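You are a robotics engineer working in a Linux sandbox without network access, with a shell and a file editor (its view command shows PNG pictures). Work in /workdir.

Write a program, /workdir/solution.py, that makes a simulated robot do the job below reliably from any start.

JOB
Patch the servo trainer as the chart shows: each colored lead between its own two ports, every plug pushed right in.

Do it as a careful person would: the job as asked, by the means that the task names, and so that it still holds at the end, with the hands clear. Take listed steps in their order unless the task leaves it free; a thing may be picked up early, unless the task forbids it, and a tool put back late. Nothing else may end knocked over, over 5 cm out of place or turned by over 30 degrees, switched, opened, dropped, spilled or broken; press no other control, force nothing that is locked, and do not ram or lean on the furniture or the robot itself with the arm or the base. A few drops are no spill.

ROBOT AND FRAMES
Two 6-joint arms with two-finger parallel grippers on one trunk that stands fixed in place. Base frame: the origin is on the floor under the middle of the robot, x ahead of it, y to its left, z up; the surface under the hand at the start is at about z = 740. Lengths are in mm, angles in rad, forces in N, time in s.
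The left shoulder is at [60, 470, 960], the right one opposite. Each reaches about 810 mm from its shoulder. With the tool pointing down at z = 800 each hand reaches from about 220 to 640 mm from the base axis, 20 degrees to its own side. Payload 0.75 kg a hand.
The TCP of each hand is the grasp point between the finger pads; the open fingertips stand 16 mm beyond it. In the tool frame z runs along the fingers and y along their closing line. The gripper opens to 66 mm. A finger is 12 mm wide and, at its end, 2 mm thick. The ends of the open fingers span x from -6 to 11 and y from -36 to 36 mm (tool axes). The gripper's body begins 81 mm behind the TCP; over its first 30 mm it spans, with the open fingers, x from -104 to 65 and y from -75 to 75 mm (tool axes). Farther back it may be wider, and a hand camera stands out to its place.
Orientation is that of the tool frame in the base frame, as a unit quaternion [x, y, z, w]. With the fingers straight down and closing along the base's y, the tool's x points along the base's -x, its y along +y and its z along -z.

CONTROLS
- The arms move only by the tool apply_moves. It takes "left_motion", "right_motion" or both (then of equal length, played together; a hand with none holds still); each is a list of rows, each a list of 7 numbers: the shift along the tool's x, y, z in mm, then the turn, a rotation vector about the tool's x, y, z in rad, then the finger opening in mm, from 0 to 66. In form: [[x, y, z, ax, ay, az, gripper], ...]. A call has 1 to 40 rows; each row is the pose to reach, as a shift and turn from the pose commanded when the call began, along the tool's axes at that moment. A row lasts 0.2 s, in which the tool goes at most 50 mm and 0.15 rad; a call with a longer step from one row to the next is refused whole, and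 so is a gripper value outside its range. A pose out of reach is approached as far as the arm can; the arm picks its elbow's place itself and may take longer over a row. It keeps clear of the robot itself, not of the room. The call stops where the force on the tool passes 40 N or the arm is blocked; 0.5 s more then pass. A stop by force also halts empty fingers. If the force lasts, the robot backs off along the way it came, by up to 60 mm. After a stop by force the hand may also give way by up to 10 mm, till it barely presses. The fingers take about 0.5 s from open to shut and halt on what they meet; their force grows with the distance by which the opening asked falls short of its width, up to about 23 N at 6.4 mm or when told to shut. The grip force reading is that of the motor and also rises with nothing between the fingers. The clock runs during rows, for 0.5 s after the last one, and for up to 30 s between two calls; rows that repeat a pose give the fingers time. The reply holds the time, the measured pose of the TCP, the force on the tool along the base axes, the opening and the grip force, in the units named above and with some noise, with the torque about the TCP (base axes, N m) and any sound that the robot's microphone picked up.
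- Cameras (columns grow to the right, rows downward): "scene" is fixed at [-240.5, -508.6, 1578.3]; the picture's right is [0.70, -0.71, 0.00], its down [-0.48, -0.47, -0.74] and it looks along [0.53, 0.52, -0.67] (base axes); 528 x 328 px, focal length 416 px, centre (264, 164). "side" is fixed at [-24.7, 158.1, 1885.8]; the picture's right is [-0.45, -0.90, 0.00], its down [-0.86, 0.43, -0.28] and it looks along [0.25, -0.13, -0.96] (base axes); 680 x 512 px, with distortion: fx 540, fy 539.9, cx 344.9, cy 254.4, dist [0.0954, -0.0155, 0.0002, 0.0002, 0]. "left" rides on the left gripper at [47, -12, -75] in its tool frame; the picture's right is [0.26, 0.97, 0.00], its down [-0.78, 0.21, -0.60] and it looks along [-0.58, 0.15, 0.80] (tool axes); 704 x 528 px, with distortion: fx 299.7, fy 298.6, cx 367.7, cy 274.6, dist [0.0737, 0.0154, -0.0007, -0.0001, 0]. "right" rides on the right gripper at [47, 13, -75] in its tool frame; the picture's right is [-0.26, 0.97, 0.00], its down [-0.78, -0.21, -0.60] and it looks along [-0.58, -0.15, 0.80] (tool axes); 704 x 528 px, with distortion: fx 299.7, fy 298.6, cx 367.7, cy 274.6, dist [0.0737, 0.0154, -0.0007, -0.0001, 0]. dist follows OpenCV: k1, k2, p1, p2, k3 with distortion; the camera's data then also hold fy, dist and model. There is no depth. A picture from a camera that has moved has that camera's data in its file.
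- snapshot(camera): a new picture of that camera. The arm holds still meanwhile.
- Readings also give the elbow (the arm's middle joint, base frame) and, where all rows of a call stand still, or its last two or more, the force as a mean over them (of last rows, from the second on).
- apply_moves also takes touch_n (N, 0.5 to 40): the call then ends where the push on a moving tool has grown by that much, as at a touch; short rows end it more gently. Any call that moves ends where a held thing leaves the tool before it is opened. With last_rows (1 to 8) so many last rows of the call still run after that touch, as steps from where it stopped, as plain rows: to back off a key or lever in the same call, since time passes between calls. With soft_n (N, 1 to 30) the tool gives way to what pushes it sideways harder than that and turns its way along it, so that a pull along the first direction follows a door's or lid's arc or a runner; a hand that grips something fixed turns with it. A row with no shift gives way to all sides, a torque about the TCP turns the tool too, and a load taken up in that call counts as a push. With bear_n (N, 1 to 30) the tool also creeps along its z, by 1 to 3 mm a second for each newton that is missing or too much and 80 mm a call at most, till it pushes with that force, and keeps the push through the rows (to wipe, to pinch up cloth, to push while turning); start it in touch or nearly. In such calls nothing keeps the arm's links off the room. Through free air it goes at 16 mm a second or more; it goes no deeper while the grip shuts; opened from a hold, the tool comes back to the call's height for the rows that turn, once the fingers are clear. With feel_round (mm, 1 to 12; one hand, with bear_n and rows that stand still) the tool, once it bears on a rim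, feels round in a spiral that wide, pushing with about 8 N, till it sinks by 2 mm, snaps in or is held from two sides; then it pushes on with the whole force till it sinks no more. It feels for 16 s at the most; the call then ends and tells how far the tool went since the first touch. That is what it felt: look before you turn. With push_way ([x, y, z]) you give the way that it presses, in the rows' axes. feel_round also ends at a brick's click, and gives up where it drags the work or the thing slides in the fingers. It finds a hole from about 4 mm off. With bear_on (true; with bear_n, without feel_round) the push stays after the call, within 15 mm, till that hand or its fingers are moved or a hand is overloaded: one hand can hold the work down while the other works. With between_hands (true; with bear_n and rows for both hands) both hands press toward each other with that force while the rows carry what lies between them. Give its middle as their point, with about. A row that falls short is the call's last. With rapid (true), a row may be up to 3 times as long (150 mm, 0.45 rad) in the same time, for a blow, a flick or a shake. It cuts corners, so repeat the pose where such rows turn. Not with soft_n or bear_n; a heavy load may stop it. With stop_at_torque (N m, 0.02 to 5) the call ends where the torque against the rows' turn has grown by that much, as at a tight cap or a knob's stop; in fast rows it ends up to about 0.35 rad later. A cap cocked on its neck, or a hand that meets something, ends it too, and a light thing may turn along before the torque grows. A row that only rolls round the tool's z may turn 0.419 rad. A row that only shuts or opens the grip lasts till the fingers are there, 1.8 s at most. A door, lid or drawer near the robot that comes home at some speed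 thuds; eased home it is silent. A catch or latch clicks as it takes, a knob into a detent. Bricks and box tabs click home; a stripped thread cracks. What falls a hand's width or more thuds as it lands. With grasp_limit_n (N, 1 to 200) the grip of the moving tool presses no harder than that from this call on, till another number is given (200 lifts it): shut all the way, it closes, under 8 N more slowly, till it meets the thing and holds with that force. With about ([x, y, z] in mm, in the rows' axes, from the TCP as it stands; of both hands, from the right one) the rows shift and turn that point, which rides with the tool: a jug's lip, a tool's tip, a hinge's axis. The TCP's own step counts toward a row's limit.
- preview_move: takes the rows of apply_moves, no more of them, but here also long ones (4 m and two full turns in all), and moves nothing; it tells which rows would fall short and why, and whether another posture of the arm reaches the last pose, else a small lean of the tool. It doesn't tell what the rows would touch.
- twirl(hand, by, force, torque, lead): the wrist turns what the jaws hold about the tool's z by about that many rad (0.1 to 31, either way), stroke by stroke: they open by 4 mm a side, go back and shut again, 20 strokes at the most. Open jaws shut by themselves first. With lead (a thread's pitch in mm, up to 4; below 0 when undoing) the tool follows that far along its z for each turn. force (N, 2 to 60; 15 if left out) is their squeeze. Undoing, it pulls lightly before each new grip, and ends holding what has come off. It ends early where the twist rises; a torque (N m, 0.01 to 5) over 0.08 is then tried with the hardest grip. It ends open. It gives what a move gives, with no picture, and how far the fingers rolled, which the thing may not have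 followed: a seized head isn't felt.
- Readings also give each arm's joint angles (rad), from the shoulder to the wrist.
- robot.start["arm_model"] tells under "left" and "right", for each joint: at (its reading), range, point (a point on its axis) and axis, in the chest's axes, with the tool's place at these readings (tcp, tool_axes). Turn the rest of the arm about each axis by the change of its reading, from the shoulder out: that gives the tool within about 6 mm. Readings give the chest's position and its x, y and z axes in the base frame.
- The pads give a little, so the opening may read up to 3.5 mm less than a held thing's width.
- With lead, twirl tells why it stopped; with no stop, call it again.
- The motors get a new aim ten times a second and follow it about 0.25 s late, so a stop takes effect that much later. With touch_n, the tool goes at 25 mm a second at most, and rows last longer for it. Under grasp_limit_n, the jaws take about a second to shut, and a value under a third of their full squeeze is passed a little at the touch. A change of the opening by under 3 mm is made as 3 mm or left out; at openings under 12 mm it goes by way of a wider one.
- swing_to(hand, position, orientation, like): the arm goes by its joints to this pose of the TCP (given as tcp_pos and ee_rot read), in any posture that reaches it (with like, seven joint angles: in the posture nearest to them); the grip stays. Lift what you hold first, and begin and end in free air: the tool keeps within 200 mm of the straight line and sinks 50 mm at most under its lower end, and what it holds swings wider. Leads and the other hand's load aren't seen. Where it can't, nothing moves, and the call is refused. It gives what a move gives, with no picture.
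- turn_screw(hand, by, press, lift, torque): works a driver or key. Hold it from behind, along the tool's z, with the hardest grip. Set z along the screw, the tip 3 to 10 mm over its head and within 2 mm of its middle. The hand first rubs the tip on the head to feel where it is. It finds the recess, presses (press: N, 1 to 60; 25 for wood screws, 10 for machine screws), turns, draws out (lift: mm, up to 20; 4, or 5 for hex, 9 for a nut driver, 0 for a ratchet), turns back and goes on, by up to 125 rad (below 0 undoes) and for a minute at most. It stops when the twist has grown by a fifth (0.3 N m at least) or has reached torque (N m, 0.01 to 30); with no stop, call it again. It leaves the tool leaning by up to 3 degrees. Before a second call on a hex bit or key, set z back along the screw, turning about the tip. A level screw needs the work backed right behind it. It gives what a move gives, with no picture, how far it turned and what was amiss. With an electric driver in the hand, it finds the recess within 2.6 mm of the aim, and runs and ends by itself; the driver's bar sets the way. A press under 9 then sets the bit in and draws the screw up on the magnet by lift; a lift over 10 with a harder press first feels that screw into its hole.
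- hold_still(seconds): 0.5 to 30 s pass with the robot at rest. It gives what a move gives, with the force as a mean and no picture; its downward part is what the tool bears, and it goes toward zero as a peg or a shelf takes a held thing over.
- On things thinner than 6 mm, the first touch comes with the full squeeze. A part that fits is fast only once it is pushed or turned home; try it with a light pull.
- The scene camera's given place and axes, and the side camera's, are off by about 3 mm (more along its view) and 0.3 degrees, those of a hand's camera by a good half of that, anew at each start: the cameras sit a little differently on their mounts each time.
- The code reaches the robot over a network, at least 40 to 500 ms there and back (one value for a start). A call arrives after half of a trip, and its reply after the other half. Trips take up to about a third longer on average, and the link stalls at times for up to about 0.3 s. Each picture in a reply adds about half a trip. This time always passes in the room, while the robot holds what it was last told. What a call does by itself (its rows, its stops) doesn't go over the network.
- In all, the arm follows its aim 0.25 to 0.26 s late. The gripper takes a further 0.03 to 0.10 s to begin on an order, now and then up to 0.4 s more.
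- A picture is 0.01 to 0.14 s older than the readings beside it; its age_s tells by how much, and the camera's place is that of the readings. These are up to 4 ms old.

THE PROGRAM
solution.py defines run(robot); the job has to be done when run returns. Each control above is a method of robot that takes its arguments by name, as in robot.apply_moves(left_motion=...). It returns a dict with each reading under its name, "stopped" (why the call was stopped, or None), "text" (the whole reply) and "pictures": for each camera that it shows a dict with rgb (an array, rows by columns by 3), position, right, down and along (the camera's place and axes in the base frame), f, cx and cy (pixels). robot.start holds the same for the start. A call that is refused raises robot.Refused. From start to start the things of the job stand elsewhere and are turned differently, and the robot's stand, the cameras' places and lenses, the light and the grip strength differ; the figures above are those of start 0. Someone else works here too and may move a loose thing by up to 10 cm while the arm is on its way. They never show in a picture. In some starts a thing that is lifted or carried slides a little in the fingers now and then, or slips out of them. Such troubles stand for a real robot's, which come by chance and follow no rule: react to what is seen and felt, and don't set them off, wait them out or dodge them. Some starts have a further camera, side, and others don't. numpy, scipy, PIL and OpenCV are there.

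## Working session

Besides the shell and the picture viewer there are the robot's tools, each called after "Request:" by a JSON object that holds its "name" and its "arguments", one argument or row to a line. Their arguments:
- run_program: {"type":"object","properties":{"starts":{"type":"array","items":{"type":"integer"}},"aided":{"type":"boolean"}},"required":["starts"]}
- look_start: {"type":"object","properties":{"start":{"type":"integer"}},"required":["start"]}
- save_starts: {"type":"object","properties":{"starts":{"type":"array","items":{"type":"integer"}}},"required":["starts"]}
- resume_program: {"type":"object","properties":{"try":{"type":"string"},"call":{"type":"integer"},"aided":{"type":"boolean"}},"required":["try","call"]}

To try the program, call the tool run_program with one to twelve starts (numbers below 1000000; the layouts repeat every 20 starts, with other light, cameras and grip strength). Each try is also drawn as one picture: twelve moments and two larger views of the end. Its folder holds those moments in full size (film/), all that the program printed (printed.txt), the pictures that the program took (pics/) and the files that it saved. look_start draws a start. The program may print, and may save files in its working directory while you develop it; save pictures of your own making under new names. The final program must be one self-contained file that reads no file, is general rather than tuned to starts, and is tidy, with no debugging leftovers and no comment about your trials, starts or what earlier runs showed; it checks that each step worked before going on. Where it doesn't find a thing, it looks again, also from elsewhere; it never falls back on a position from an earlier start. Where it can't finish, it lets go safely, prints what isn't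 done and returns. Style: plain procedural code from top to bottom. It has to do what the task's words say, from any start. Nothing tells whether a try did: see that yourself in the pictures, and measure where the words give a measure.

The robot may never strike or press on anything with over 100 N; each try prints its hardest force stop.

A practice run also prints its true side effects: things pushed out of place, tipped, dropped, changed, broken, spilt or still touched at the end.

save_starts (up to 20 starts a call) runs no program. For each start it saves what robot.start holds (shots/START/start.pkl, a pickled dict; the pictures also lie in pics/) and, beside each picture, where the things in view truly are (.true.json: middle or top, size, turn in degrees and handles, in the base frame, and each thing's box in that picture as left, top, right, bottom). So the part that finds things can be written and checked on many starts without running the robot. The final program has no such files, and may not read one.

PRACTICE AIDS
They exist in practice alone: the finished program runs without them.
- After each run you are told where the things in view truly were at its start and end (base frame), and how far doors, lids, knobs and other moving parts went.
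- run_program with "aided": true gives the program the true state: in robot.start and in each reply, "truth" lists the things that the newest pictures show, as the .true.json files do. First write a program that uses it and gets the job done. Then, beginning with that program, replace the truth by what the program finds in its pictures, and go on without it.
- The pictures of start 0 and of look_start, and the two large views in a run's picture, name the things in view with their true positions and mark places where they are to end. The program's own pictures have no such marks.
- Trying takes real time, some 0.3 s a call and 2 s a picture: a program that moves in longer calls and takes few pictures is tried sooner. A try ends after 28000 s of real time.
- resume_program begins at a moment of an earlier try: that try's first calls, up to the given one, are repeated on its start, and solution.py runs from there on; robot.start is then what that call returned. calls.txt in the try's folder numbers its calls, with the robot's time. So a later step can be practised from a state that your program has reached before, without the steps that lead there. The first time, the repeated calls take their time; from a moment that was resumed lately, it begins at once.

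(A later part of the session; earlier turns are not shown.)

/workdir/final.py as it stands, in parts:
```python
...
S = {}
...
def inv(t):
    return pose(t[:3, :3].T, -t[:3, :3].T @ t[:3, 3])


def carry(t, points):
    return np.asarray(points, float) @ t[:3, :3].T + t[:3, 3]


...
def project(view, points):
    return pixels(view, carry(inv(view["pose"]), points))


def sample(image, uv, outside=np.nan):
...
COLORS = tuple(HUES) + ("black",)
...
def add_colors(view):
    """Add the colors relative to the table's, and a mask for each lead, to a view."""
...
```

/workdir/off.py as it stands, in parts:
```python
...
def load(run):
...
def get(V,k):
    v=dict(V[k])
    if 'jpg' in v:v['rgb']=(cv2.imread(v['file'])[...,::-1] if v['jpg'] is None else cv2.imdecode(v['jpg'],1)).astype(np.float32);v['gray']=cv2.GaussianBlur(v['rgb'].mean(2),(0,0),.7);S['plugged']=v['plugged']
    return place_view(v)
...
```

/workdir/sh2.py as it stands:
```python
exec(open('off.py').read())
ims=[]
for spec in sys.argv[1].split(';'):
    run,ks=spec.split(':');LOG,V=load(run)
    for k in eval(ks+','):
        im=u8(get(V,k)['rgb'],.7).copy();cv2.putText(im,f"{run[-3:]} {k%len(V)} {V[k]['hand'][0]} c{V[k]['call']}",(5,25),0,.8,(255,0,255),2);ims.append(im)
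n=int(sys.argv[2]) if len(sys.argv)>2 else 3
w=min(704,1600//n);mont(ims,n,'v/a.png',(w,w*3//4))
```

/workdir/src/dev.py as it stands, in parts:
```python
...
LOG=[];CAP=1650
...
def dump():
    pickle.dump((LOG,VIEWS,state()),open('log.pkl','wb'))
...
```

View /workdir/v/a.png

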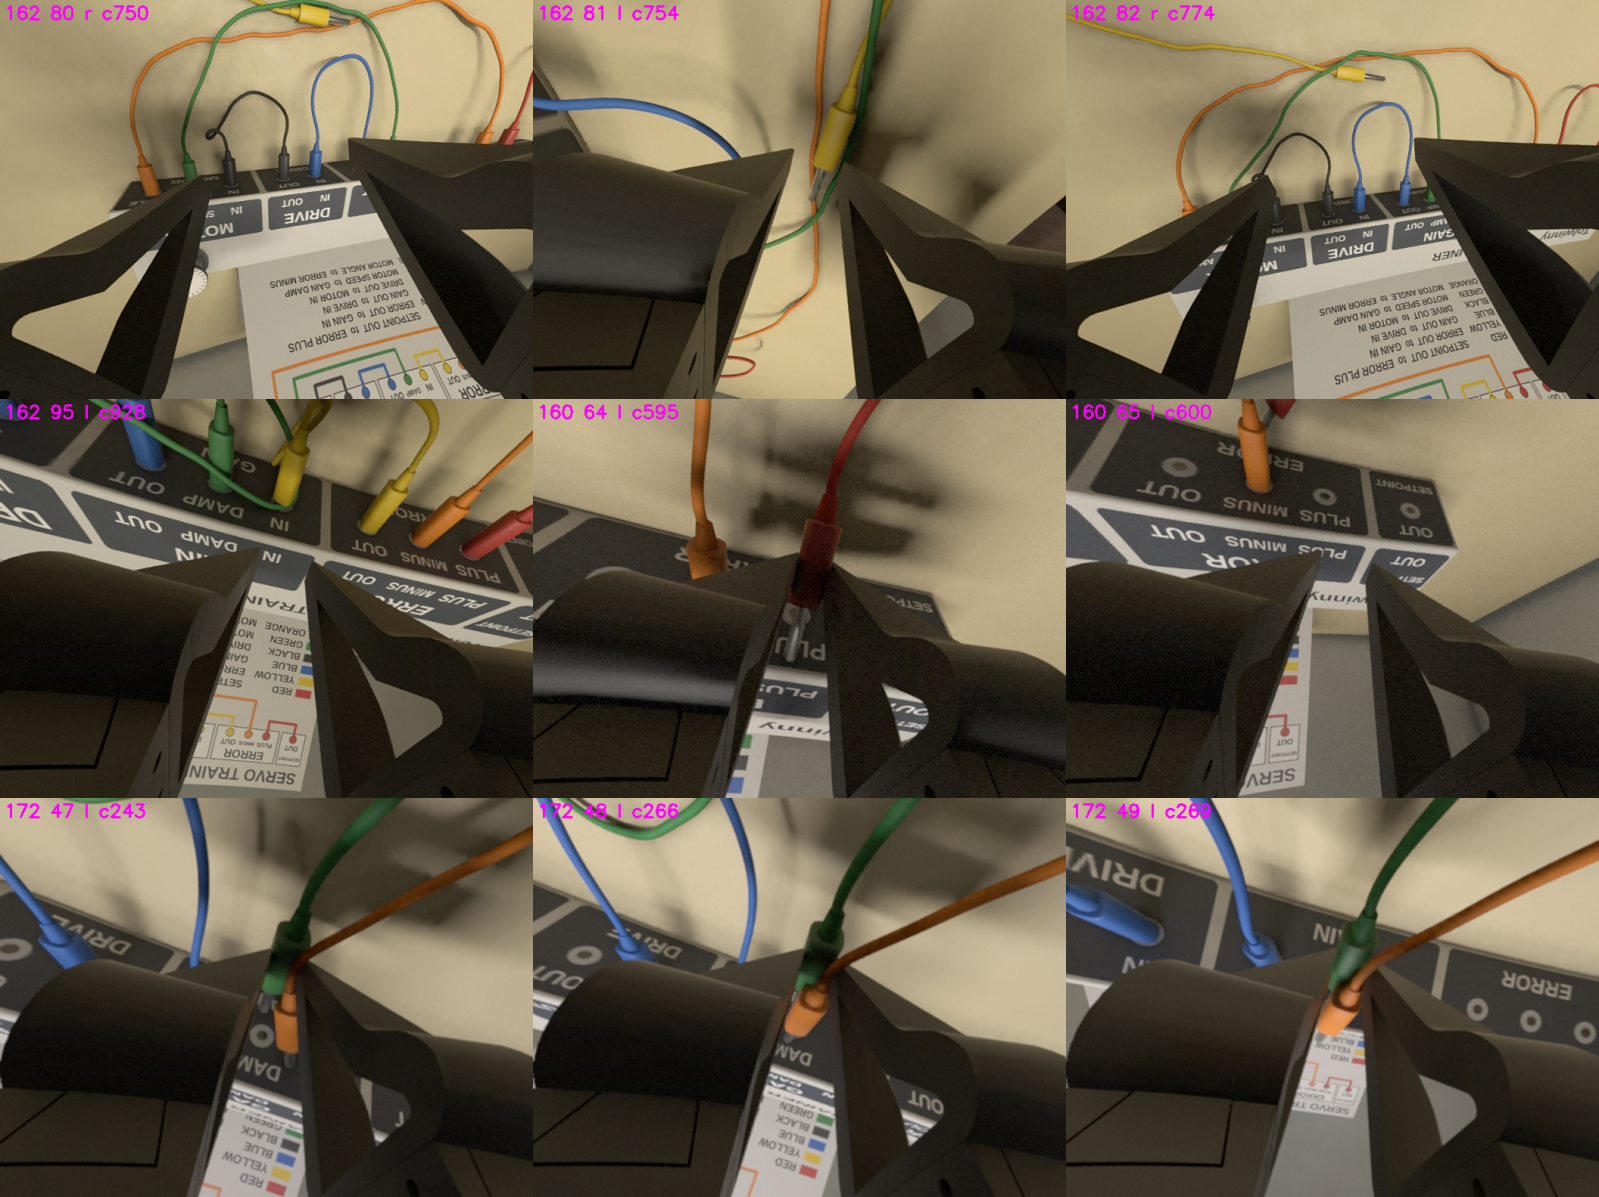

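```bash
cd /workdir; cat src/e_plug.py src/d_hand.py
```

```text
# ---------------------------------------------------------------- seeing the plugs

HUES = {"red": (3, 19, 0.35), "orange": (-42, 21, 0.3), "yellow": (-82, 16, 0.35),
        "green": (-156, 36, 0.22), "blue": (122, 25, 0.5)}
COLORS = tuple(HUES) + ("black",)
BODY_R, BODY_HALF, PIN_R, PIN_TIP, TAIL = 7.0, 17.0, 3.0, 47.0, -27.0
SIDES, FRONT, REAR, PIN, TIP, CREASE = range(6)
PART_WORTH = np.array([0.5, 1.0, 1.0, 0.7, 2.5, 0.4])


def ramp(x, low, high):
    return np.clip((x - low) / (high - low), 0, 1)


def color_masks(relative):
    """How much each pixel, given relative to the ground's color, looks like each lead."""
    level = np.log(np.maximum(relative, 0) + 0.035)
    red, blue = level[..., 0] - level[..., 1], level[..., 2] - level[..., 1]
    strength, hue, shade = np.hypot(red, blue), np.degrees(np.arctan2(blue, red)), relative.mean(-1)
    masks = {color: ramp(np.abs(wrap(hue - middle)), width + 4, width - 4) * ramp(strength, 0.6 * least, 1.4 * least)
             for color, (middle, width, least) in HUES.items()}
    hollow = cv2.morphologyEx(level[..., 0], cv2.MORPH_BLACKHAT, np.ones((45, 45), np.uint8))
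    deep = ramp(shade, 0.25, 0.15) * ramp(hollow + blue - red, 0.1, 0.3)
    dark = (ramp(shade, 0.65, 0.45) * np.maximum(ramp(blue - red, 0.0, 0.15), deep)
            * ramp(strength, 0.75, 0.55) * (1 - masks["green"]))
    ridge = cv2.morphologyEx(level.max(-1), cv2.MORPH_BLACKHAT, np.ones((7, 7), np.uint8))
    colored = cv2.dilate(np.max(list(masks.values()), axis=0), np.ones((7, 7), np.uint8))
    masks["black"] = np.maximum(dark, ramp(ridge, 0.25, 0.55) * (1 - colored))
    return {color: mask.astype(np.float32) for color, mask in masks.items()}


def add_colors(view):
    """Add the colors relative to the table's, and a mask for each lead, to a view."""
    if "masks" in view:
        return
    rgb = cv2.GaussianBlur(view["rgb"], (0, 0), 0.6)
    x, y = np.meshgrid(np.arange(-270, -15, 6), np.arange(-480, 480, 6))
    uv = project(view, carry(S["trainer"], np.stack([x, y, 0 * x], -1)))
    table = sample(rgb, uv[sample(view["clear"], uv, 0.0) > 0.99])
    table = table[np.isfinite(table).all(1)]
    if len(table) > 80:
        S[view["hand"]]["table"] = np.median(table[table.sum(1) >= np.median(table.sum(1))], axis=0)
    view["relative"] = rgb / S[view["hand"]]["table"]
    view["masks"] = color_masks(view["relative"])
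    view["signals"] = {color: color_signal(view["relative"], color) for color in COLORS}


def color_signal(relative, color):
    """A picture that is high on this lead and, for the bright colors, zero on the table and its shadows."""
    if color == "black":
        return -0.5 * np.log(relative.mean(2) + 0.1)
    hue = np.radians(HUES[color][0])
    return relative @ np.float32([np.cos(hue), -np.cos(hue) - np.sin(hue), np.sin(hue)]) / (relative.mean(2) + 0.3)


def body_section():
    """Points round the body's section, a square with round corners, and their outward ways."""
    angles = np.arange(72) * np.pi / 36
    ring = np.c_[0 * angles, np.cos(angles), np.sin(angles)]
    ring *= 6.85 / (np.abs(ring) ** 3.6).sum(1, keepdims=True) ** (1 / 3.6)
    outs = ring * np.abs(ring) ** 1.6
    return ring, outs / np.linalg.norm(outs, axis=1, keepdims=True)


SECTION, SECTION_OUTS = body_section()


def plug_outline(eye, crease=False):
    """Points of a plug's outline as seen from eye, with their outward ways, their tangents and their parts."""
    toward, away = np.arctan2(eye[2], eye[1]), np.hypot(eye[1], eye[2])
    axis, rows = np.array([1.0, 0, 0]), []
    facing = (SECTION_OUTS * (eye - SECTION)).sum(1) > 0
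    first = int(np.argmax(facing & ~np.roll(facing, 1)))
    last = first + facing.sum() - 1
    for k, side in ((first, -1), (last % 72, 1)):
        rows += [[x * axis + SECTION[k], SECTION_OUTS[k], axis, [SIDES] * 3] for x in np.linspace(-15, 15, 12)]
        angle = toward + side * np.arccos(min(PIN_R / away, 1.0))
        out = np.array([0, np.cos(angle), np.sin(angle)])
        rows += [[x * axis + PIN_R * out, out, axis, [PIN] * 3] for x in np.linspace(22, 43, 8)]
    for end, part in ((-1, REAR), (1, FRONT), (-1, CREASE))[:3 if crease and eye[0] < -BODY_HALF else 2]:
        low, high = (last, first + 72) if end * eye[0] > BODY_HALF and part != CREASE else (first, last)
        for k in (low + (high - low) * np.linspace(0.07, 0.93, 15)).round().astype(int) % 72:
            rows.append([end * (BODY_HALF - 0.4) * axis + 0.965 * SECTION[k], end * axis,
                         SECTION_OUTS[k, [0, 2, 1]] * [0, -1, 1], [part] * 3])
    ball = (PIN_TIP - 2.7) * axis
    across = np.array([0, -np.sin(toward), np.cos(toward)])
    ahead = np.cross(across, eye - ball) / np.linalg.norm(eye - ball)
    ahead *= np.sign(ahead[0])
    for angle in np.linspace(-0.6, 0.6, 5):
        out = ahead * np.cos(angle) + across * np.sin(angle)
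        rows.append([ball + PIN_R * out, out, across * np.cos(angle) - ahead * np.sin(angle), [TIP] * 3])
    points, outs, ways, parts = np.array(rows, float).transpose(1, 0, 2)
    parts, rays = parts[:, 0], points - eye
    nearest = points - rays * ((points[:, 1:] * rays[:, 1:]).sum(1) / (rays[:, 1:] ** 2).sum(1))[:, None]
    off_axis = np.hypot(nearest[:, 1], nearest[:, 2])
    hidden = (parts == REAR) & (off_axis < 4.6) | (parts == FRONT) & (off_axis < 3.6) & (eye[0] > BODY_HALF)
    hidden |= np.isin(parts, (PIN, TIP)) & (points[:, 0] - rays[:, 0] * BODY_R / away < BODY_HALF + 2)
    return points[~hidden], outs[~hidden], ways[~hidden], parts[~hidden]


def projected_outline(view, plug, crease=False):
    """Points of a plug's outline with their pixels, their outward normals in the picture and their parts."""
    points, outs, ways, parts = plug_outline((inv(plug) @ view["pose"])[:3, 3], crease)
    uv, along, across = project(view, carry(plug, [points, points + 0.1 * ways, points + 0.1 * outs]))
    normals = (along - uv)[:, ::-1] * [-1, 1] / (np.linalg.norm(along - uv, axis=1)[:, None] + 1e-9)
    return points, uv, normals * np.sign(((across - uv) * normals).sum(1))[:, None], parts.astype(int)


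def outline_in_view(view, color, plug, span):
    """Match a plug's outline to the picture: points, their pixels, normals and parts, and how many are in sight."""
    points, uv, normals, parts = projected_outline(view, plug)
    clear = sample(view["clear"], uv, 0.0) > 0.99
    offset, peak, _, ok = edge_search(-view["signals"][color], uv, normals, span)
    inside = 2.5 + np.array([0, 2.0 * view["f"][0] / apart(plug, view["pose"]) * (color == "black")])[:, None, None]
    ok &= (peak > 0.035) & (sample(view["masks"][color], uv + (offset[:, None] - inside) * normals, 0.0).max(0) > 0.25)
    darker = edge_search(view["gray"], uv, normals, span)
    dark_offset, dark_peak, level, dark_ok = darker
    sharp = dark_ok & (dark_peak > np.maximum(0.13 * level, 5)) & (parts == REAR) & ~(ok & (peak * level > dark_peak))
    offset, ok = np.where(sharp, dark_offset, offset), (ok | sharp) & (parts < PIN)
    if span <= 4:
        lighter = edge_search(-view["gray"], uv, normals, span)
        pin_offset, pin_peak, _, pin_ok = np.where(dark_peak > 0.7 * lighter[1], darker, lighter)
        offset = np.where(parts >= PIN, pin_offset, offset)
        ok |= (parts >= PIN) & (pin_ok > 0) & (pin_peak > 3)
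    ok &= clear
    return points[ok], (uv + offset[:, None] * normals)[ok], normals[ok], parts[ok], int((clear & (parts < PIN)).sum())


def fit_plug(view, color, first, spread, spans, pin_weight=0.1, roll=0):
    """Fit a plug's pose to its outline; spread is the doubt of first along and about its three axes."""
    add_colors(view)
    plug, bloom = first, 0.0
    weights = 1.0 / np.r_[spread, 0.5] ** 2
    for span in spans:
        points, target, normals, parts, in_sight = outline_in_view(view, color, plug @ turn("x", roll), span)
        points = carry(turn("x", roll), points)
        for _ in range(3):
            here, *moved = project(view, carry(plug, points + 0.01 * np.eye(4, 3, -1)[:, None]))
            slope = ((moved - here) * normals).sum(-1).T * 100
            miss = ((here - target) * normals).sum(1) + bloom * (parts < PIN)
            jac = np.c_[slope, np.cross(points, slope), parts < PIN]
            trust = np.where(parts >= PIN, pin_weight, 1.0) / (1 + (miss * 2.5 / span) ** 2) / span ** 2
            step = np.linalg.solve(jac.T @ (jac * trust[:, None]) + np.diag(weights),
                                   -jac.T @ (miss * trust) - weights * np.r_[untwist(inv(first) @ plug), bloom])
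            plug, bloom = plug @ twist(step), bloom + step[6]
    sides, front, rear, pin, tip = np.bincount(parts[np.abs(miss) < 1.3], minlength=5).tolist()
    return {"pose": plug, "color": color, "hits": sides + front + rear, "share": (sides + front + rear) / max(in_sight, 1),
            "ends": front + rear, "rear": rear, "pin": pin + tip, "tip": tip}


def pitched(held, degrees):
    """A held plug's pose in the tool's frame once it has turned pin down between the fingertips."""
    return shift(2, 0, 12) @ turn("y", degrees) @ shift(-2, 0, -12) @ held


def match_grip(view, color, held, pitches, *shifts):
    """Try the held plug at these pitches and shifts along its axes; the best match's score and pose in the tool's frame."""
    add_colors(view)
    down, right = np.gradient(np.log(cv2.GaussianBlur(view["rgb"], (0, 0), 1.0) + 10), axis=(0, 1))
    power = (right ** 2 + down ** 2).mean(2) + 0.025 ** 2
    edges = np.dstack([(right ** 2 - down ** 2).mean(2) / power, (2 * right * down).mean(2) / power])
    tool, moves = view["pose"] @ inv(S[view["hand"]]["mount"]), np.array(list(itertools.product(*shifts)))
    cocked, mask, matches = np.interp(view["opening"], (13.5, 14.4, 15.0), (0, 22, 45)), view["masks"][color], []
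    for pitch, roll in itertools.product(pitches, {cocked, -cocked}):
        plug = tool @ pitched(held, pitch)
        points, _, normals, parts = projected_outline(view, plug @ turn("x", roll), crease=True)
        uv = project(view, carry(plug, carry(turn("x", roll), points) + moves[:, None]))
        x, y = normals.T
        edge = (sample(edges, uv, 0.0) * np.c_[x * x - y * y, 2 * x * y]).sum(-1) - 0.3
        tint = sample(mask, uv - 3 * normals, 0.0) - sample(mask, uv + 3 * normals, 0.0) - 0.3
        evidence = (edge + 0.7 * tint * (parts < PIN) * (color != "black")) * sample(view["clear"], uv, 0.0)
        scores = evidence @ PART_WORTH[parts] - np.abs(moves) @ (0.35, 1.0, 0.5) - 0.1 * abs(pitch)
        matches.append((scores.max(), pitched(held, pitch) @ pose(pos=moves[scores.argmax()])))
    return max(matches, key=lambda match: match[0])


def hits_box(eye, points, low, high):
    """Which rays from eye through the points pass through a box."""
    rays = np.where(np.abs(points - eye) < 1e-6, 1e-6, points - eye)
    a, b = (np.array(low) - eye) / rays, (np.array(high) - eye) / rays
    return np.minimum(a, b).max(-1) < np.maximum(a, b).min(-1)


MAP_STEP = 1.5
MAP_X, MAP_Y = np.meshgrid(np.arange(-360, 120, MAP_STEP), np.arange(-680, 680, MAP_STEP), indexing="ij")


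def on_map(layer, points):
    return sample(layer, (points[..., 1::-1] - [MAP_Y[0, 0], MAP_X[0, 0]]) / MAP_STEP, 0.0)


def flat_masks(view, height):
    """The leads' masks laid onto a level plane over the table, and where the view shows that plane."""
    add_colors(view)
    eye = (inv(S["trainer"]) @ view["pose"])[:3, 3]
    grid = np.stack([MAP_X, MAP_Y, np.full_like(MAP_X, height)], -1)
    near = np.hypot(MAP_X - eye[0], MAP_Y - eye[1]) < 1.6 * eye[2]
    uv = np.full(MAP_X.shape + (2,), -9.0)
    uv[near] = project(view, carry(S["trainer"], grid[near]))
    shown = sample(view["clear"], uv, 0.0) > 0.5
    for box in [((0, -BOX_SIZE[1], height - 1), BOX_SIZE)] + [plugged_box(port) for port in S["plugged"]]:
        shown[shown] = ~hits_box(eye, grid[shown], *box)
    return {color: sample(mask, uv, 0.0) * shown for color, mask in view["masks"].items()}, shown


def plugs_on_table(view, colors=COLORS, known=()):
    """The plugs that lie on the table in this picture, in the base frame; the known ones are looked for in their places too."""
    flats = flat_masks(view, BODY_R)[0]
    along, across = np.meshgrid(np.arange(-15, 15.1, 3), np.arange(-5, 5.1, 2.5))
    body = np.c_[along.ravel(), across.ravel()]
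    flanks = np.array([(a, b) for a in np.arange(-15, 15.1, 5) for b in (-13.0, 13.0)])
    shoulders = np.array([(a, b) for a in (-26.0, 26.0) for b in (-7.0, 7.0)])
    tries = np.stack(np.meshgrid(np.arange(-8, 9), np.arange(-8, 9), np.arange(0, 180, 7.5)), -1).reshape(-1, 3)
    cos, sin = np.cos(np.radians(tries[:, 2:])), np.sin(np.radians(tries[:, 2:]))
    plugs = []

    def filled(flat, i, j, marks):
        return sample(flat, np.stack([j + tries[:, 1:2] + (sin * marks[:, 0] + cos * marks[:, 1]) / MAP_STEP,
                                      i + tries[:, :1] + (cos * marks[:, 0] - sin * marks[:, 1]) / MAP_STEP], -1), 0.0).mean(1)

    for color in colors:
        flat = flats[color]
        thick = cv2.GaussianBlur(flat, (0, 0), 4.0 / MAP_STEP) - 0.7 * cv2.GaussianBlur(flat, (0, 0), 20.0 / MAP_STEP)
        for _ in range(8):
            i, j = np.unravel_index(thick.argmax(), thick.shape)
            if thick[i, j] < 0.4:
                break
            thick[max(i - 12, 0):i + 13, max(j - 12, 0):j + 13] = 0
            score = filled(flat, i, j, body) - 0.6 * filled(flat, i, j, flanks) - 0.3 * filled(flat, i, j, shoulders)
            if score.max() < 0.35:
                continue
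            di, dj, yaw = tries[score.argmax()]
            guess = shift(MAP_X[i, j] + di * MAP_STEP, MAP_Y[i, j] + dj * MAP_STEP, BODY_R) @ turn("z", yaw)
            plugs += filter(None, [settle_plug(view, color, S["trainer"] @ guess)])
    for old in known:
        if all(apart(old["pose"], other["pose"]) > 6 for other in plugs):
            if on_map(flats[old["color"]], carry(local(old["pose"]), np.c_[body, 0 * body[:, 0]])).mean() > 0.3:
                plugs += filter(None, [settle_plug(view, old["color"], old["pose"])])
    distinct = []
    for plug in sorted(plugs, key=lambda plug: -plug["merit"]):
        if all((np.abs(inv(levelled(other["pose"])) @ plug["pose"])[:2, 3] > (28, 11)).any() for other in distinct):
            distinct.append(plug)
    return distinct


def cord_score(view, color, plug):
    """How much the picture shows a cord behind this plug and a pin in front, rather than the other way round."""
    def band(image, stations, width):
        uv = project(view, carry(plug, [[[a, b, -0.5] for b in np.linspace(-width, width, 21)] for a in stations]))
        return sample(image, uv, 0.0), (sample(view["clear"], uv[:, 10], 0.0) > 0.5) / len(stations)

    def cord(stations, width):
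        values, shown = band(view["masks"][color], stations, width)
        return (values.max(1) - 0.5) @ shown

    def dullness(stations):
        values, shown = band(view["signals"][color], stations, 1.5)
        return np.clip(2 * (values.mean(1) - body) + 0.3, -1.0, 0.4) @ shown

    if color != "black":
        near = np.arange(24, 44, 2.0)
        return cord(-near, 5) - cord(near, 5)
    near, far = np.arange(20, 31, 1.0), np.arange(54, 76, 2.0)
    body = np.median(band(view["signals"][color], np.arange(-14, 15, 2.0), 4)[0])
    return 1.5 * (dullness(-near) - dullness(near)) + 0.5 * (cord(-far, 12) - cord(far, 12))


def settle_plug(view, color, guess):
    """Fit a plug that lies flat or, seen from close by, on a cord or on its edge, and tell which way its pin points."""
    size = view["f"][0] / apart(guess, view["pose"])
    wide, fits = max(int(5 * size), 5), []
    for height, roll in ((0, 0), (4, 0), (1, 45))[:3 if size > 1.6 else 1]:
        first = shift(0, 0, S["trainer"][2, 3] + BODY_R + height - guess[2, 3]) @ levelled(guess) @ turn("x", roll)
        spreads = [(10, 3, 3, 0.2, 0.1, 0.12)] * 2 if height else [(10, 10, 0.5, 0.02, 0.01, 0.3), (5, 5, 1.0, 0.06, 0.03, 0.2)]
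        plug = fit_plug(view, color, first, spreads[0], (wide, max(wide // 2, 5), 5))["pose"]
        score = cord_score(view, color, levelled(plug))
        fit = fit_plug(view, color, plug @ turn("z", 180 * (score < 0)), spreads[1], (4, 3, 2, 2))
        fits.append({**fit, "sure": abs(score), "merit": fit["hits"] - 4 * (height > 0)})
    fit = max(fits, key=lambda fit: fit["merit"])
    x, y = local(fit["pose"])[:2, 3]
    matches = fit["hits"] >= 20 and fit["share"] > (0.5 if size > 1.6 else 0.62) and fit["ends"] >= 4
    free = box_distance(carry(local(fit["pose"]), [(TAIL, 0, 0), (-TAIL, 0, 0)]), *FIXTURES[0]) > -2
    return fit if matches and free and x > near_limit() - 5 and abs(y) < TABLE_SIDE else None

# ---------------------------------------------------------------- the fingers

FINGER_BLADE = [(7, 0, 16), (7, 2, 16), (-3, 0, 16), (-3, 2, 16), (12.7, 14, -12), (12, 2.7, -12), (16, 26, -35),
                (16, 5, -35), (-22, 26, -35), (-21.5, 5, -35), (-31, 7, -58), (-31, 30, -58), (16, 30, -58)]
FINGER_ROOT = [(16, 5, -35), (16, 26, -35), (24, 6, -44), (24, 29, -44), (28, 7, -54), (28, 30, -54), (27, 7, -63),
               (27, 30, -63), (18, 7, -80), (18, 30, -80), (-26, 7, -80), (-26, 30, -80), (-31, 7, -58), (-31, 30, -58)]
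FINGER_EDGES = (((-2.7, -0.15, 16), (-21.3, 5.1, -35), (-1, -1, 0)), ((6.9, 1.95, 16), (12.75, 13.75, -12), (1, 1, 0)))


def on_finger(points, side, opening):
    return (np.array(points, float) + [0, opening / 2, 0]) * [1, side, 1]


def find_fingers(views):
    """Correct the camera's place on the hand by the outline of the fingers in its pictures."""
    arm, view = S[views[0]["hand"]], views[0]
    brightest = np.max([each["gray"] for each in views], axis=0)
    opening = np.mean([each["opening"] for each in views])
    points, ways, outs = [], [], []
    for side in (-1, 1):
        for tip, root, out in FINGER_EDGES:
            tip, root = on_finger([tip, root], side, opening)
            for u in np.linspace(0.1, 0.95, 14):
                points.append(tip + u * (root - tip))
                ways.append(0.01 * (root - tip))
                outs.append(np.array(out) * [0.1, 0.1 * side, 0])
    points = np.array(points)

    def seen(at):
        return pixels(view, carry(inv(arm["nominal mount"]), at))

    along = seen(points + ways) - seen(points)
    normals = np.c_[-along[:, 1], along[:, 0]] / np.linalg.norm(along, axis=1)[:, None]
    normals *= np.sign(((seen(points + outs) - seen(points)) * normals).sum(1))[:, None]
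    off = np.zeros(3)
    for span in (22, 12, 6, 3, 2):
        offset, peak, _, ok = edge_search(brightest, seen(points + off), normals, span)
        ok &= peak > 5
        target = seen(points + off) + offset[:, None] * normals
        off = least_squares(lambda x: np.r_[((seen(points + x) - target) * normals).sum(1)[ok], x * 0.05],
                            off, loss="cauchy", f_scale=span / 5).x
    if ok.sum() >= 30:
        arm["mount"] = pose(pos=-off) @ arm["nominal mount"]


def clear_of_fingers(view):
    """1 where the picture is not hidden by the hand's own fingers."""
    clear = np.ones(view["gray"].shape, np.float32)
    steps = np.linspace(0, 1, 8)[:, None]
    for side in (-1, 1):
        for part in (FINGER_BLADE, FINGER_ROOT):
            corners = carry(inv(S[view["hand"]]["mount"]), on_finger(part, side, view["opening"]))
            points = (corners[:, None, None] * steps + corners[None, :, None] * (1 - steps)).reshape(-1, 3)
            outline = cv2.convexHull(pixels(view, points[points[:, 2] > 3]).round().astype(np.int32))
            cv2.fillConvexPoly(clear, outline, 0.0)
    return cv2.erode(clear, np.ones((3, 3), np.uint8))
```

```bash
cd /workdir; cat src/b_arm.py | sed -n 95,228p
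```

```text
def strain(q):
    """How awkward a posture is: stretched, with a straight wrist, or rolled to the limit."""
    return 6 * max(1.25 - q[2], 0) + 8 * max(0.55 - q[4], 0) + 4 * max(abs(q[5]) - 2.7, 0)


def jacobian(hand, q):
    tool, axes, points = arm_chain(hand, q)
    return np.cross(axes, tool[:3, 3] - points).T


def take_readings(reply):
    for hand in HANDS:
        arm = S[hand]
        coarse = np.array(reply[hand + "_joint angles"], float)[JOINTS]
        fine = motor_joints(hand, read_pose(hand, reply))
        arm["q"] = fine if fine is not None and np.abs(fine - coarse).max() < 0.01 else coarse
        arm["force"] = np.array(reply[hand + "_ft_force"], float)
        arm["opening"] = reply[hand + "_opening"]
    S["heard"] = str(reply.get("heard", ""))
    return reply


def drag(hand, q, way):
    """How far each motor's aim has to lead its joint to move it this way against friction and weight."""
    tool, _, points = arm_chain(hand, q)
    shoulder_arm, elbow_arm = np.linalg.norm((0.7 * points[3] + 0.3 * tool[:3, 3] - points[1:3])[:, :2], axis=1)
    low = -np.array([0.001, 0.018 + 5.4e-5 * shoulder_arm, 0.002 + 4e-5 * elbow_arm, 0.004, 0.004, 0.003])
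    high = np.array([0.001, -0.003, 0.003, 0.004, 0.004, 0.003])
    return (high + low) / 2 + way * (high - low) / 2


def swing(hand, q):
    """Go by the joints; this also makes the motors' aim known."""
    arm = S[hand]
    aim = motor_pose(hand, q + drag(hand, q, 0))
    like = np.zeros(7)
    like[JOINTS] = q
    try:
        reply = S["robot"].swing_to(hand=hand, position=aim[:3, 3].tolist(), like=like.tolist(),
                                    orientation=Rotation.from_matrix(aim[:3, :3]).as_quat().tolist())
    except S["robot"].Refused as refusal:
        say("swing refused", refusal)  #D
        return False
    take_readings(reply)
    arm["way"], arm["aim"] = np.zeros(6), motor_pose(hand, arm["q"]) if reply["stopped"] else aim
    S["aim known"] = None if reply["stopped"] else hand
    return not reply["stopped"]


def play(hand, aims, grip):
    """Send the motors' aims, a pose for each row; False if the arm was stopped or fell short."""
    arm = S[hand]
    for first in range(0, len(aims), 40):
        back, part = inv(arm["aim"]), aims[first:first + 40]
        rows = [untwist(back @ aim).tolist() + [float(grip)] for aim in part]
        try:
            reply = take_readings(S["robot"].apply_moves(**{hand + "_motion": rows}))
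        except S["robot"].Refused as refusal:
            say("rows refused", refusal)  #D
            return False
        arm["aim"], arm["grip"] = part[-1], grip
        if reply["stopped"] or "short" in reply["text"]:
            arm["aim"], S["aim known"] = motor_pose(hand, arm["q"]), None
            return False
    return True


def follow(hand, postures, grip=None, rest=1, push=(0, 0, 0), origin=None):
    """Lead the joints through these postures, each motor's aim ahead by its drag and by the push wanted."""
    arm = S[hand]
    if any(q is None for q in postures):
        say("follow: out of reach")  #D
        return False
    if S["aim known"] != hand:
        swing(hand, arm["q"])
    aims, before = [], arm["q"] if origin is None else origin
    for q in postures:
        moving = np.abs(q - before) > 7e-4
        arm["way"], before = np.where(moving, np.sign(q - before), arm["way"]), np.where(moving, q, before)
        aim = motor_pose(hand, q + drag(hand, q, arm["way"]) + jacobian(hand, q).T @ push / STIFFNESS)
        aims += line(aims[-1] if aims else arm["aim"], aim, 48, 0.14)
    return play(hand, aims + aims[-1:] * rest, arm["grip"] if grip is None else grip)


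def line(start, goal, step, angle=0.1):
    change = untwist(inv(start) @ goal)
    count = int(max(np.linalg.norm(change[:3]) / step, np.linalg.norm(change[3:]) / angle)) + 1
    return [blend(start, goal, (k + 1) / count) for k in range(count)]


def go(hand, goal, step=10, **options):
    """Move the tool straight to a true pose nearby."""
    return follow(hand, [joints_for(hand, tool) for tool in line(hand_pose(hand), goal, step)], **options)


def steer(hand, goals, step=8):
    """Move through true poses, each time making up for the miss at the one before; the lead it took, or None."""
    lead = np.zeros(3)
    for goal in goals:
        if not go(hand, pose(pos=lead) @ goal, step):
            return None
        lead = np.clip(lead + 0.7 * (goal[:3, 3] - hand_pose(hand)[:3, 3]), -2.5, 2.5)
    return lead


def relax(hand):
    """Stop pushing: each motor aims at the place where its joint is."""
    S[hand]["way"] = np.zeros(6)
    follow(hand, [S[hand]["q"]])


def set_grip(hand, opening):
    if S["aim known"] != hand:
        swing(hand, S[hand]["q"])
    play(hand, [S[hand]["aim"]] * 4, opening)
    return S[hand]["opening"]


def look(hand):
    """A picture of the hand's camera, placed where that camera truly is."""
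    arm = S[hand]
    view = make_view(S["robot"].snapshot(camera=hand)["pictures"][hand])
    q = motor_joints(hand, view["pose"] @ inv(arm["nominal mount"]))
    if q is not None and np.abs(q - arm["q"]).max() < 0.1:
        arm["q"] = q
    view.update(hand=hand, q=arm["q"], opening=arm["opening"])
    return place_view(view)


def place_view(view):
    view["pose"] = true_pose(view["hand"], view["q"]) @ S[view["hand"]]["mount"]
    view["clear"] = clear_of_fingers(view)
    return view
```

```bash
cd /workdir; cat > t103.py <<'E'
exec(open('off.py').read())
import re
def say(*a):pass
out=[]
runs=sorted(glob.glob('runs/02[678]_start*'))[int(sys.argv[1])::2]
for d in runs:
    run=d[5:];LOG,V=load(run);color=None
    for l in open(d+'/log.txt'):
        m=re.match(r'\[(\d+) v(\d+)\] JOB (\w+)',l)
        if m: color=m[3];job=int(m[1])
        m=re.match(r'\[(\d+) v(\d+)\] grip check',l)
        if not m: continue
        k=int(m[2]);v=get(V,k);h=v['hand'];nxt=V[k+1]['held'] if k+1<len(V) and V[k+1]['hand']==h else None
        if nxt is None: continue
        add_colors(v);P=v['pose']@inv(S[h]['mount'])@nxt
        xs=np.arange(-16,46,1.5);ys=np.arange(-14,14.1,1)
        eye=(inv(P)@v['pose'])[:3,3];ac=np.array([0,-eye[2],eye[1]]);ac/=np.linalg.norm(ac)
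        uv=project(v,carry(P,xs[:,None,None]*np.array([1,0,0])+ys[None,:,None]*ac))
        cl=sample(v['clear'],uv,0.)
        out.append((run,job,k,color,{c:(sample(v['masks'][c],uv,0.)*cl).astype(np.float16) for c in COLORS},cl.astype(np.float16),v['opening']))
    print(run,flush=True)
pickle.dump(out,open(f'foreign{sys.argv[1]}.pkl','wb'))
E
(OMP_NUM_THREADS=1 python3 t103.py 0 > o1.txt 2>&1 & OMP_NUM_THREADS=1 python3 t103.py 1 > o2.txt 2>&1; wait); tail -n2 o1.txt o2.txt
cat > t104.py <<'E'
import pickle,numpy as np
D=pickle.load(open('foreign0.pkl','rb'))+pickle.load(open('foreign1.pkl','rb'))
xs=np.arange(-16,46,1.5);ys=np.arange(-14,14.1,1)
R=[]
for run,job,k,color,M,cl,op in D:
    best=(0,None,0)
    for c,m in M.items():
        if c in (color,'black'): continue
        a=m.astype(float)[:,np.abs(ys)<=1.1].mean(1)
        s=a.sum()*1.5
        if s>best[0]: best=(s,c,xs[a.argmax()])
    R.append((best[0],run,job,k,color,best[1],best[2],op))
R.sort(key=lambda r:-r[0]);print(len(R))
for r in R[:40]: print(r)
E
python3 t104.py
```

```text
==> o1.txt <==
028_start171
028_start173

==> o2.txt <==
028_start172
028_start178
805
(np.float64(12.384521484375), '028_start162', 845, 92, 'yellow', 'green', np.float64(36.5), 14.2)
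(np.float64(9.500822067260742), '028_start162', 845, 91, 'yellow', 'green', np.float64(35.0), 14.2)
(np.float64(7.73011016845703), '026_start121', 526, 71, 'black', 'orange', np.float64(23.0), 13.3)
(np.float64(7.356215476989747), '028_start170', 865, 97, 'black', 'blue', np.float64(11.0), 12.9)
(np.float64(7.168998718261719), '026_start121', 526, 70, 'black', 'orange', np.float64(32.0), 13.3)
(np.float64(6.649627685546874), '028_start170', 865, 98, 'black', 'blue', np.float64(12.5), 12.9)
(np.float64(6.13875937461853), '028_start160', 823, 91, 'yellow', 'orange', np.float64(0.5), 13.8)
(np.float64(4.48358154296875), '026_start136', 1568, 329, 'blue', 'orange', np.float64(29.0), 12.8)
(np.float64(4.3779296875), '026_start136', 1568, 328, 'blue', 'orange', np.float64(29.0), 12.8)
(np.float64(4.233062744140625), '026_start136', 1568, 327, 'blue', 'orange', np.float64(29.0), 12.8)
(np.float64(4.183305859565735), '026_start138', 605, 73, 'orange', 'red', np.float64(-4.0), 13.2)
(np.float64(3.8446424007415767), '028_start160', 428, 57, 'orange', 'red', np.float64(-2.5), 12.9)
(np.float64(3.7439889907836914), '026_start138', 605, 74, 'orange', 'red', np.float64(-7.0), 13.2)
(np.float64(3.5556182861328125), '026_start136', 1568, 330, 'blue', 'orange', np.float64(26.0), 12.8)
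(np.float64(3.1580810546875004), '028_start160', 169, 40, 'green', 'orange', np.float64(45.5), 12.9)
(np.float64(3.1268308162689213), '026_start133', 265, 47, 'orange', 'red', np.float64(-5.5), 13.2)
(np.float64(2.7309436798095703), '028_start170', 507, 64, 'orange', 'red', np.float64(-1.0), 13.5)
(np.float64(2.5534896850585938), '026_start136', 1568, 326, 'blue', 'orange', np.float64(29.0), 12.8)
(np.float64(2.5220985412597656), '027_start152', 1605, 371, 'yellow', 'orange', np.float64(45.5), 12.8)
(np.float64(2.1915165185928345), '026_start138', 737, 83, 'black', 'green', np.float64(-2.5), 14.5)
(np.float64(2.154224395751953), '026_start130', 67, 29, 'orange', 'red', np.float64(-2.5), 13.0)
(np.float64(2.05409574508667), '028_start160', 428, 56, 'orange', 'red', np.float64(-14.5), 12.9)
(np.float64(2.0462112426757812), '026_start138', 533, 67, 'black', 'green', np.float64(0.5), 14.5)
(np.float64(1.9063076972961424), '027_start147', 146, 36, 'orange', 'red', np.float64(-4.0), 13.4)
(np.float64(1.9032189846038823), '027_start148', 223, 41, 'orange', 'red', np.float64(-16.0), 12.9)
(np.float64(1.9023561477661135), '026_start138', 533, 68, 'black', 'green', np.float64(0.5), 14.5)
(np.float64(1.9003026485443117), '026_start130', 627, 79, 'black', 'green', np.float64(-16.0), 14.5)
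(np.float64(1.8317480087280273), '026_start123', 466, 60, 'red', 'orange', np.float64(-2.5), 13.0)
(np.float64(1.8296327590942383), '028_start160', 515, 63, 'red', 'orange', np.float64(23.0), 13.3)
(np.float64(1.8223724365234373), '027_start149', 363, 54, 'yellow', 'orange', np.float64(-4.0), 13.0)
(np.float64(1.799272537231445), '028_start172', 896, 149, 'black', 'green', np.float64(-7.0), 13.0)
(np.float64(1.7551212310791013), '028_start170', 560, 69, 'red', 'orange', np.float64(-5.5), 13.3)
(np.float64(1.7305526733398438), '028_start160', 515, 62, 'red', 'orange', np.float64(2.0), 13.3)
(np.float64(1.6773300170898435), '026_start131', 253, 44, 'orange', 'red', np.float64(-16.0), 13.0)
(np.float64(1.620391845703125), '027_start153', 326, 50, 'orange', 'red', np.float64(-14.5), 13.3)
(np.float64(1.6152642667293549), '028_start160', 731, 82, 'yellow', 'orange', np.float64(-13.0), 13.3)
(np.float64(1.5078341364860535), '028_start173', 586, 74, 'black', 'green', np.float64(5.0), 14.4)
(np.float64(1.4976978302001953), '028_start170', 507, 65, 'orange', 'red', np.float64(-5.5), 13.5)
(np.float64(1.49627685546875), '026_start124', 434, 60, 'orange', 'red', np.float64(8.0), 13.3)
(np.float64(1.4787534475326538), '026_start130', 120, 34, 'orange', 'yellow', np.float64(20.0), 12.8)
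```

```bash
cd /workdir; python3 sh2.py '028_start162:91,92;026_start121:70,71;028_start170:97,98;028_start160:91,40;026_start136:328' 3; for x in "026_start121 526 600" "028_start160 823 905"; do set -- $x; echo == $1; awk -F'[][ ]' -v a=$2 -v b=$3 '$2>=a && $2<=b' runs/$1/log.txt | grep -v -E "covers|search done|socket" | cut -c1-160; done
```

```text
== 026_start121
[526 v68] JOB black (-132,-118,7.0,-62) -> 9 right (-3, 25, 10, 0) 6.5 True False -107.0
[530 v69] hover (-132,-121,6.8,-62) h45 s0.94 e21 r9 p10 t5 ((-3, 25, 10, 0), np.float64(2.4)) True
[535 v69] grip [0.  0.  0.7] 13.3 [ -6.5 -14.2   3. ]
[539 v70] grip check 11.3 13.3 [-0.3  0.  -0. ] 0 tip [-0.3  0.  -0.4]
[542 v71] grip check 10.1 13.3 [1.2 0.5 0.7] -9 tip [0.6 0.5 8. ]
[542 v71] ring 22 [ 0.   0.2 -0.1] -0.1
[563 v71] creep  0:-4.3,0.6,0.2/8 3:1.1,-0.4,2.3/6 0:1.8,0.4,-0.6/10 3:2.0,0.8,-0.7/9 6:2.5,0.7,-0.2/19 6:2.0,0.5,-0.4/-4 6:2.9,-0.5,3.1/4 6:3.1,-0.2,3.8/8 6:3.
[574 v71] creep  0:7.4,1.9,3.5/10 3:7.7,1.9,3.4/11 6:8.1,1.5,3.6/10 9:16.9,-4.0,5.9/12 5:21.3,-3.1,2.0/15 1:21.9,-0.7,-1.5/13 4:24.2,-0.3,1.0/11 4:27.6,-0.2,4.0
[576 v72] swung? 3.0 5 
[576 v72] seated black 19.5 h9 s0.28 e7 r0 p1 t0
[582 v73] seated black 26.6 h8 s0.17 e8 r0 p6 t0
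[584 v74] seated black 26.0 h8 s0.17 e8 r0 p9 t4
[586 v75] seated black 26.3 h9 s0.20 e7 r0 p6 t0
== 028_start160
[823 v89] JOB yellow (-109,14,7.0,-136) -> 4 left (4, 25, 10, 0) 3.2 True False -107.0
[825 v90] hover (-109,11,8.3,-141) h29 s0.63 e18 r3 p0 t0 ((4, 25, 0, 0), np.float32(1.8)) True
[830 v90] grip [0.2 0.9 0.6] 13.8 [-6.   6.2  2.1]
[834 v91] grip check 4.9 13.8 [-4.6  0.   7.3] 18 tip [-7.   0.  -7.6]
[837 v92] grip check 8.5 13.8 [-0.6  0.  -0.1] 2 tip [-0.6  0.  -1.3]
[837 v92] ring 24 [0.  0.4 0.1] -0.1
[846 v92] creep  0:-1.7,0.3,0.8/4 0:-0.3,-0.1,0.1/4 0:1.8,2.4,-0.1/5 0:3.3,-0.7,0.7/6 0:5.2,-0.8,0.9/5 0:7.2,-0.3,0.7/5
[861 v92] creep  0:8.7,-1.2,0.5/7 0:10.4,-1.7,0.8/7 0:10.9,-1.5,0.5/6 3:13.4,-1.5,0.7/5 3:14.2,-1.6,0.6/9 3:14.3,-1.6,0.5/7 6:14.4,-1.6,0.5/12 9:14.8,-1.7,0.3/1
[861 v92] BACK OFF [17.5 -0.7 -0.6]
[874 v92] creep  0:17.4,-0.1,-0.3/-4 3:17.4,-0.2,-0.3/-1 6:17.4,-0.2,-0.5/4 9:17.5,-0.3,-0.4/7 12:17.5,-0.2,-0.2/2 15:17.4,-0.3,-0.5/9 18:17.6,-0.4,-0.6/19 18:1
[876 v93] swung? -0.9 15.8 
[876 v93] seated yellow 21.4 h12 s0.55 e8 r3 p0 t0
[882 v94] seated yellow 13.5 h42 s0.88 e22 r8 p6 t2
[903 v94] creep snap 0:-54.6,-1.2,0.1/8 3:-53.7,-1.4,-0.4/7 3:-52.3,-1.0,-0.3/8 3:-51.7,-0.5,-0.3/9 6:-48.6,1.1,0.3/10 2:-48.0,0.3,0.2/10 5:-47.8,0.0,-0.1/15 8:
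```

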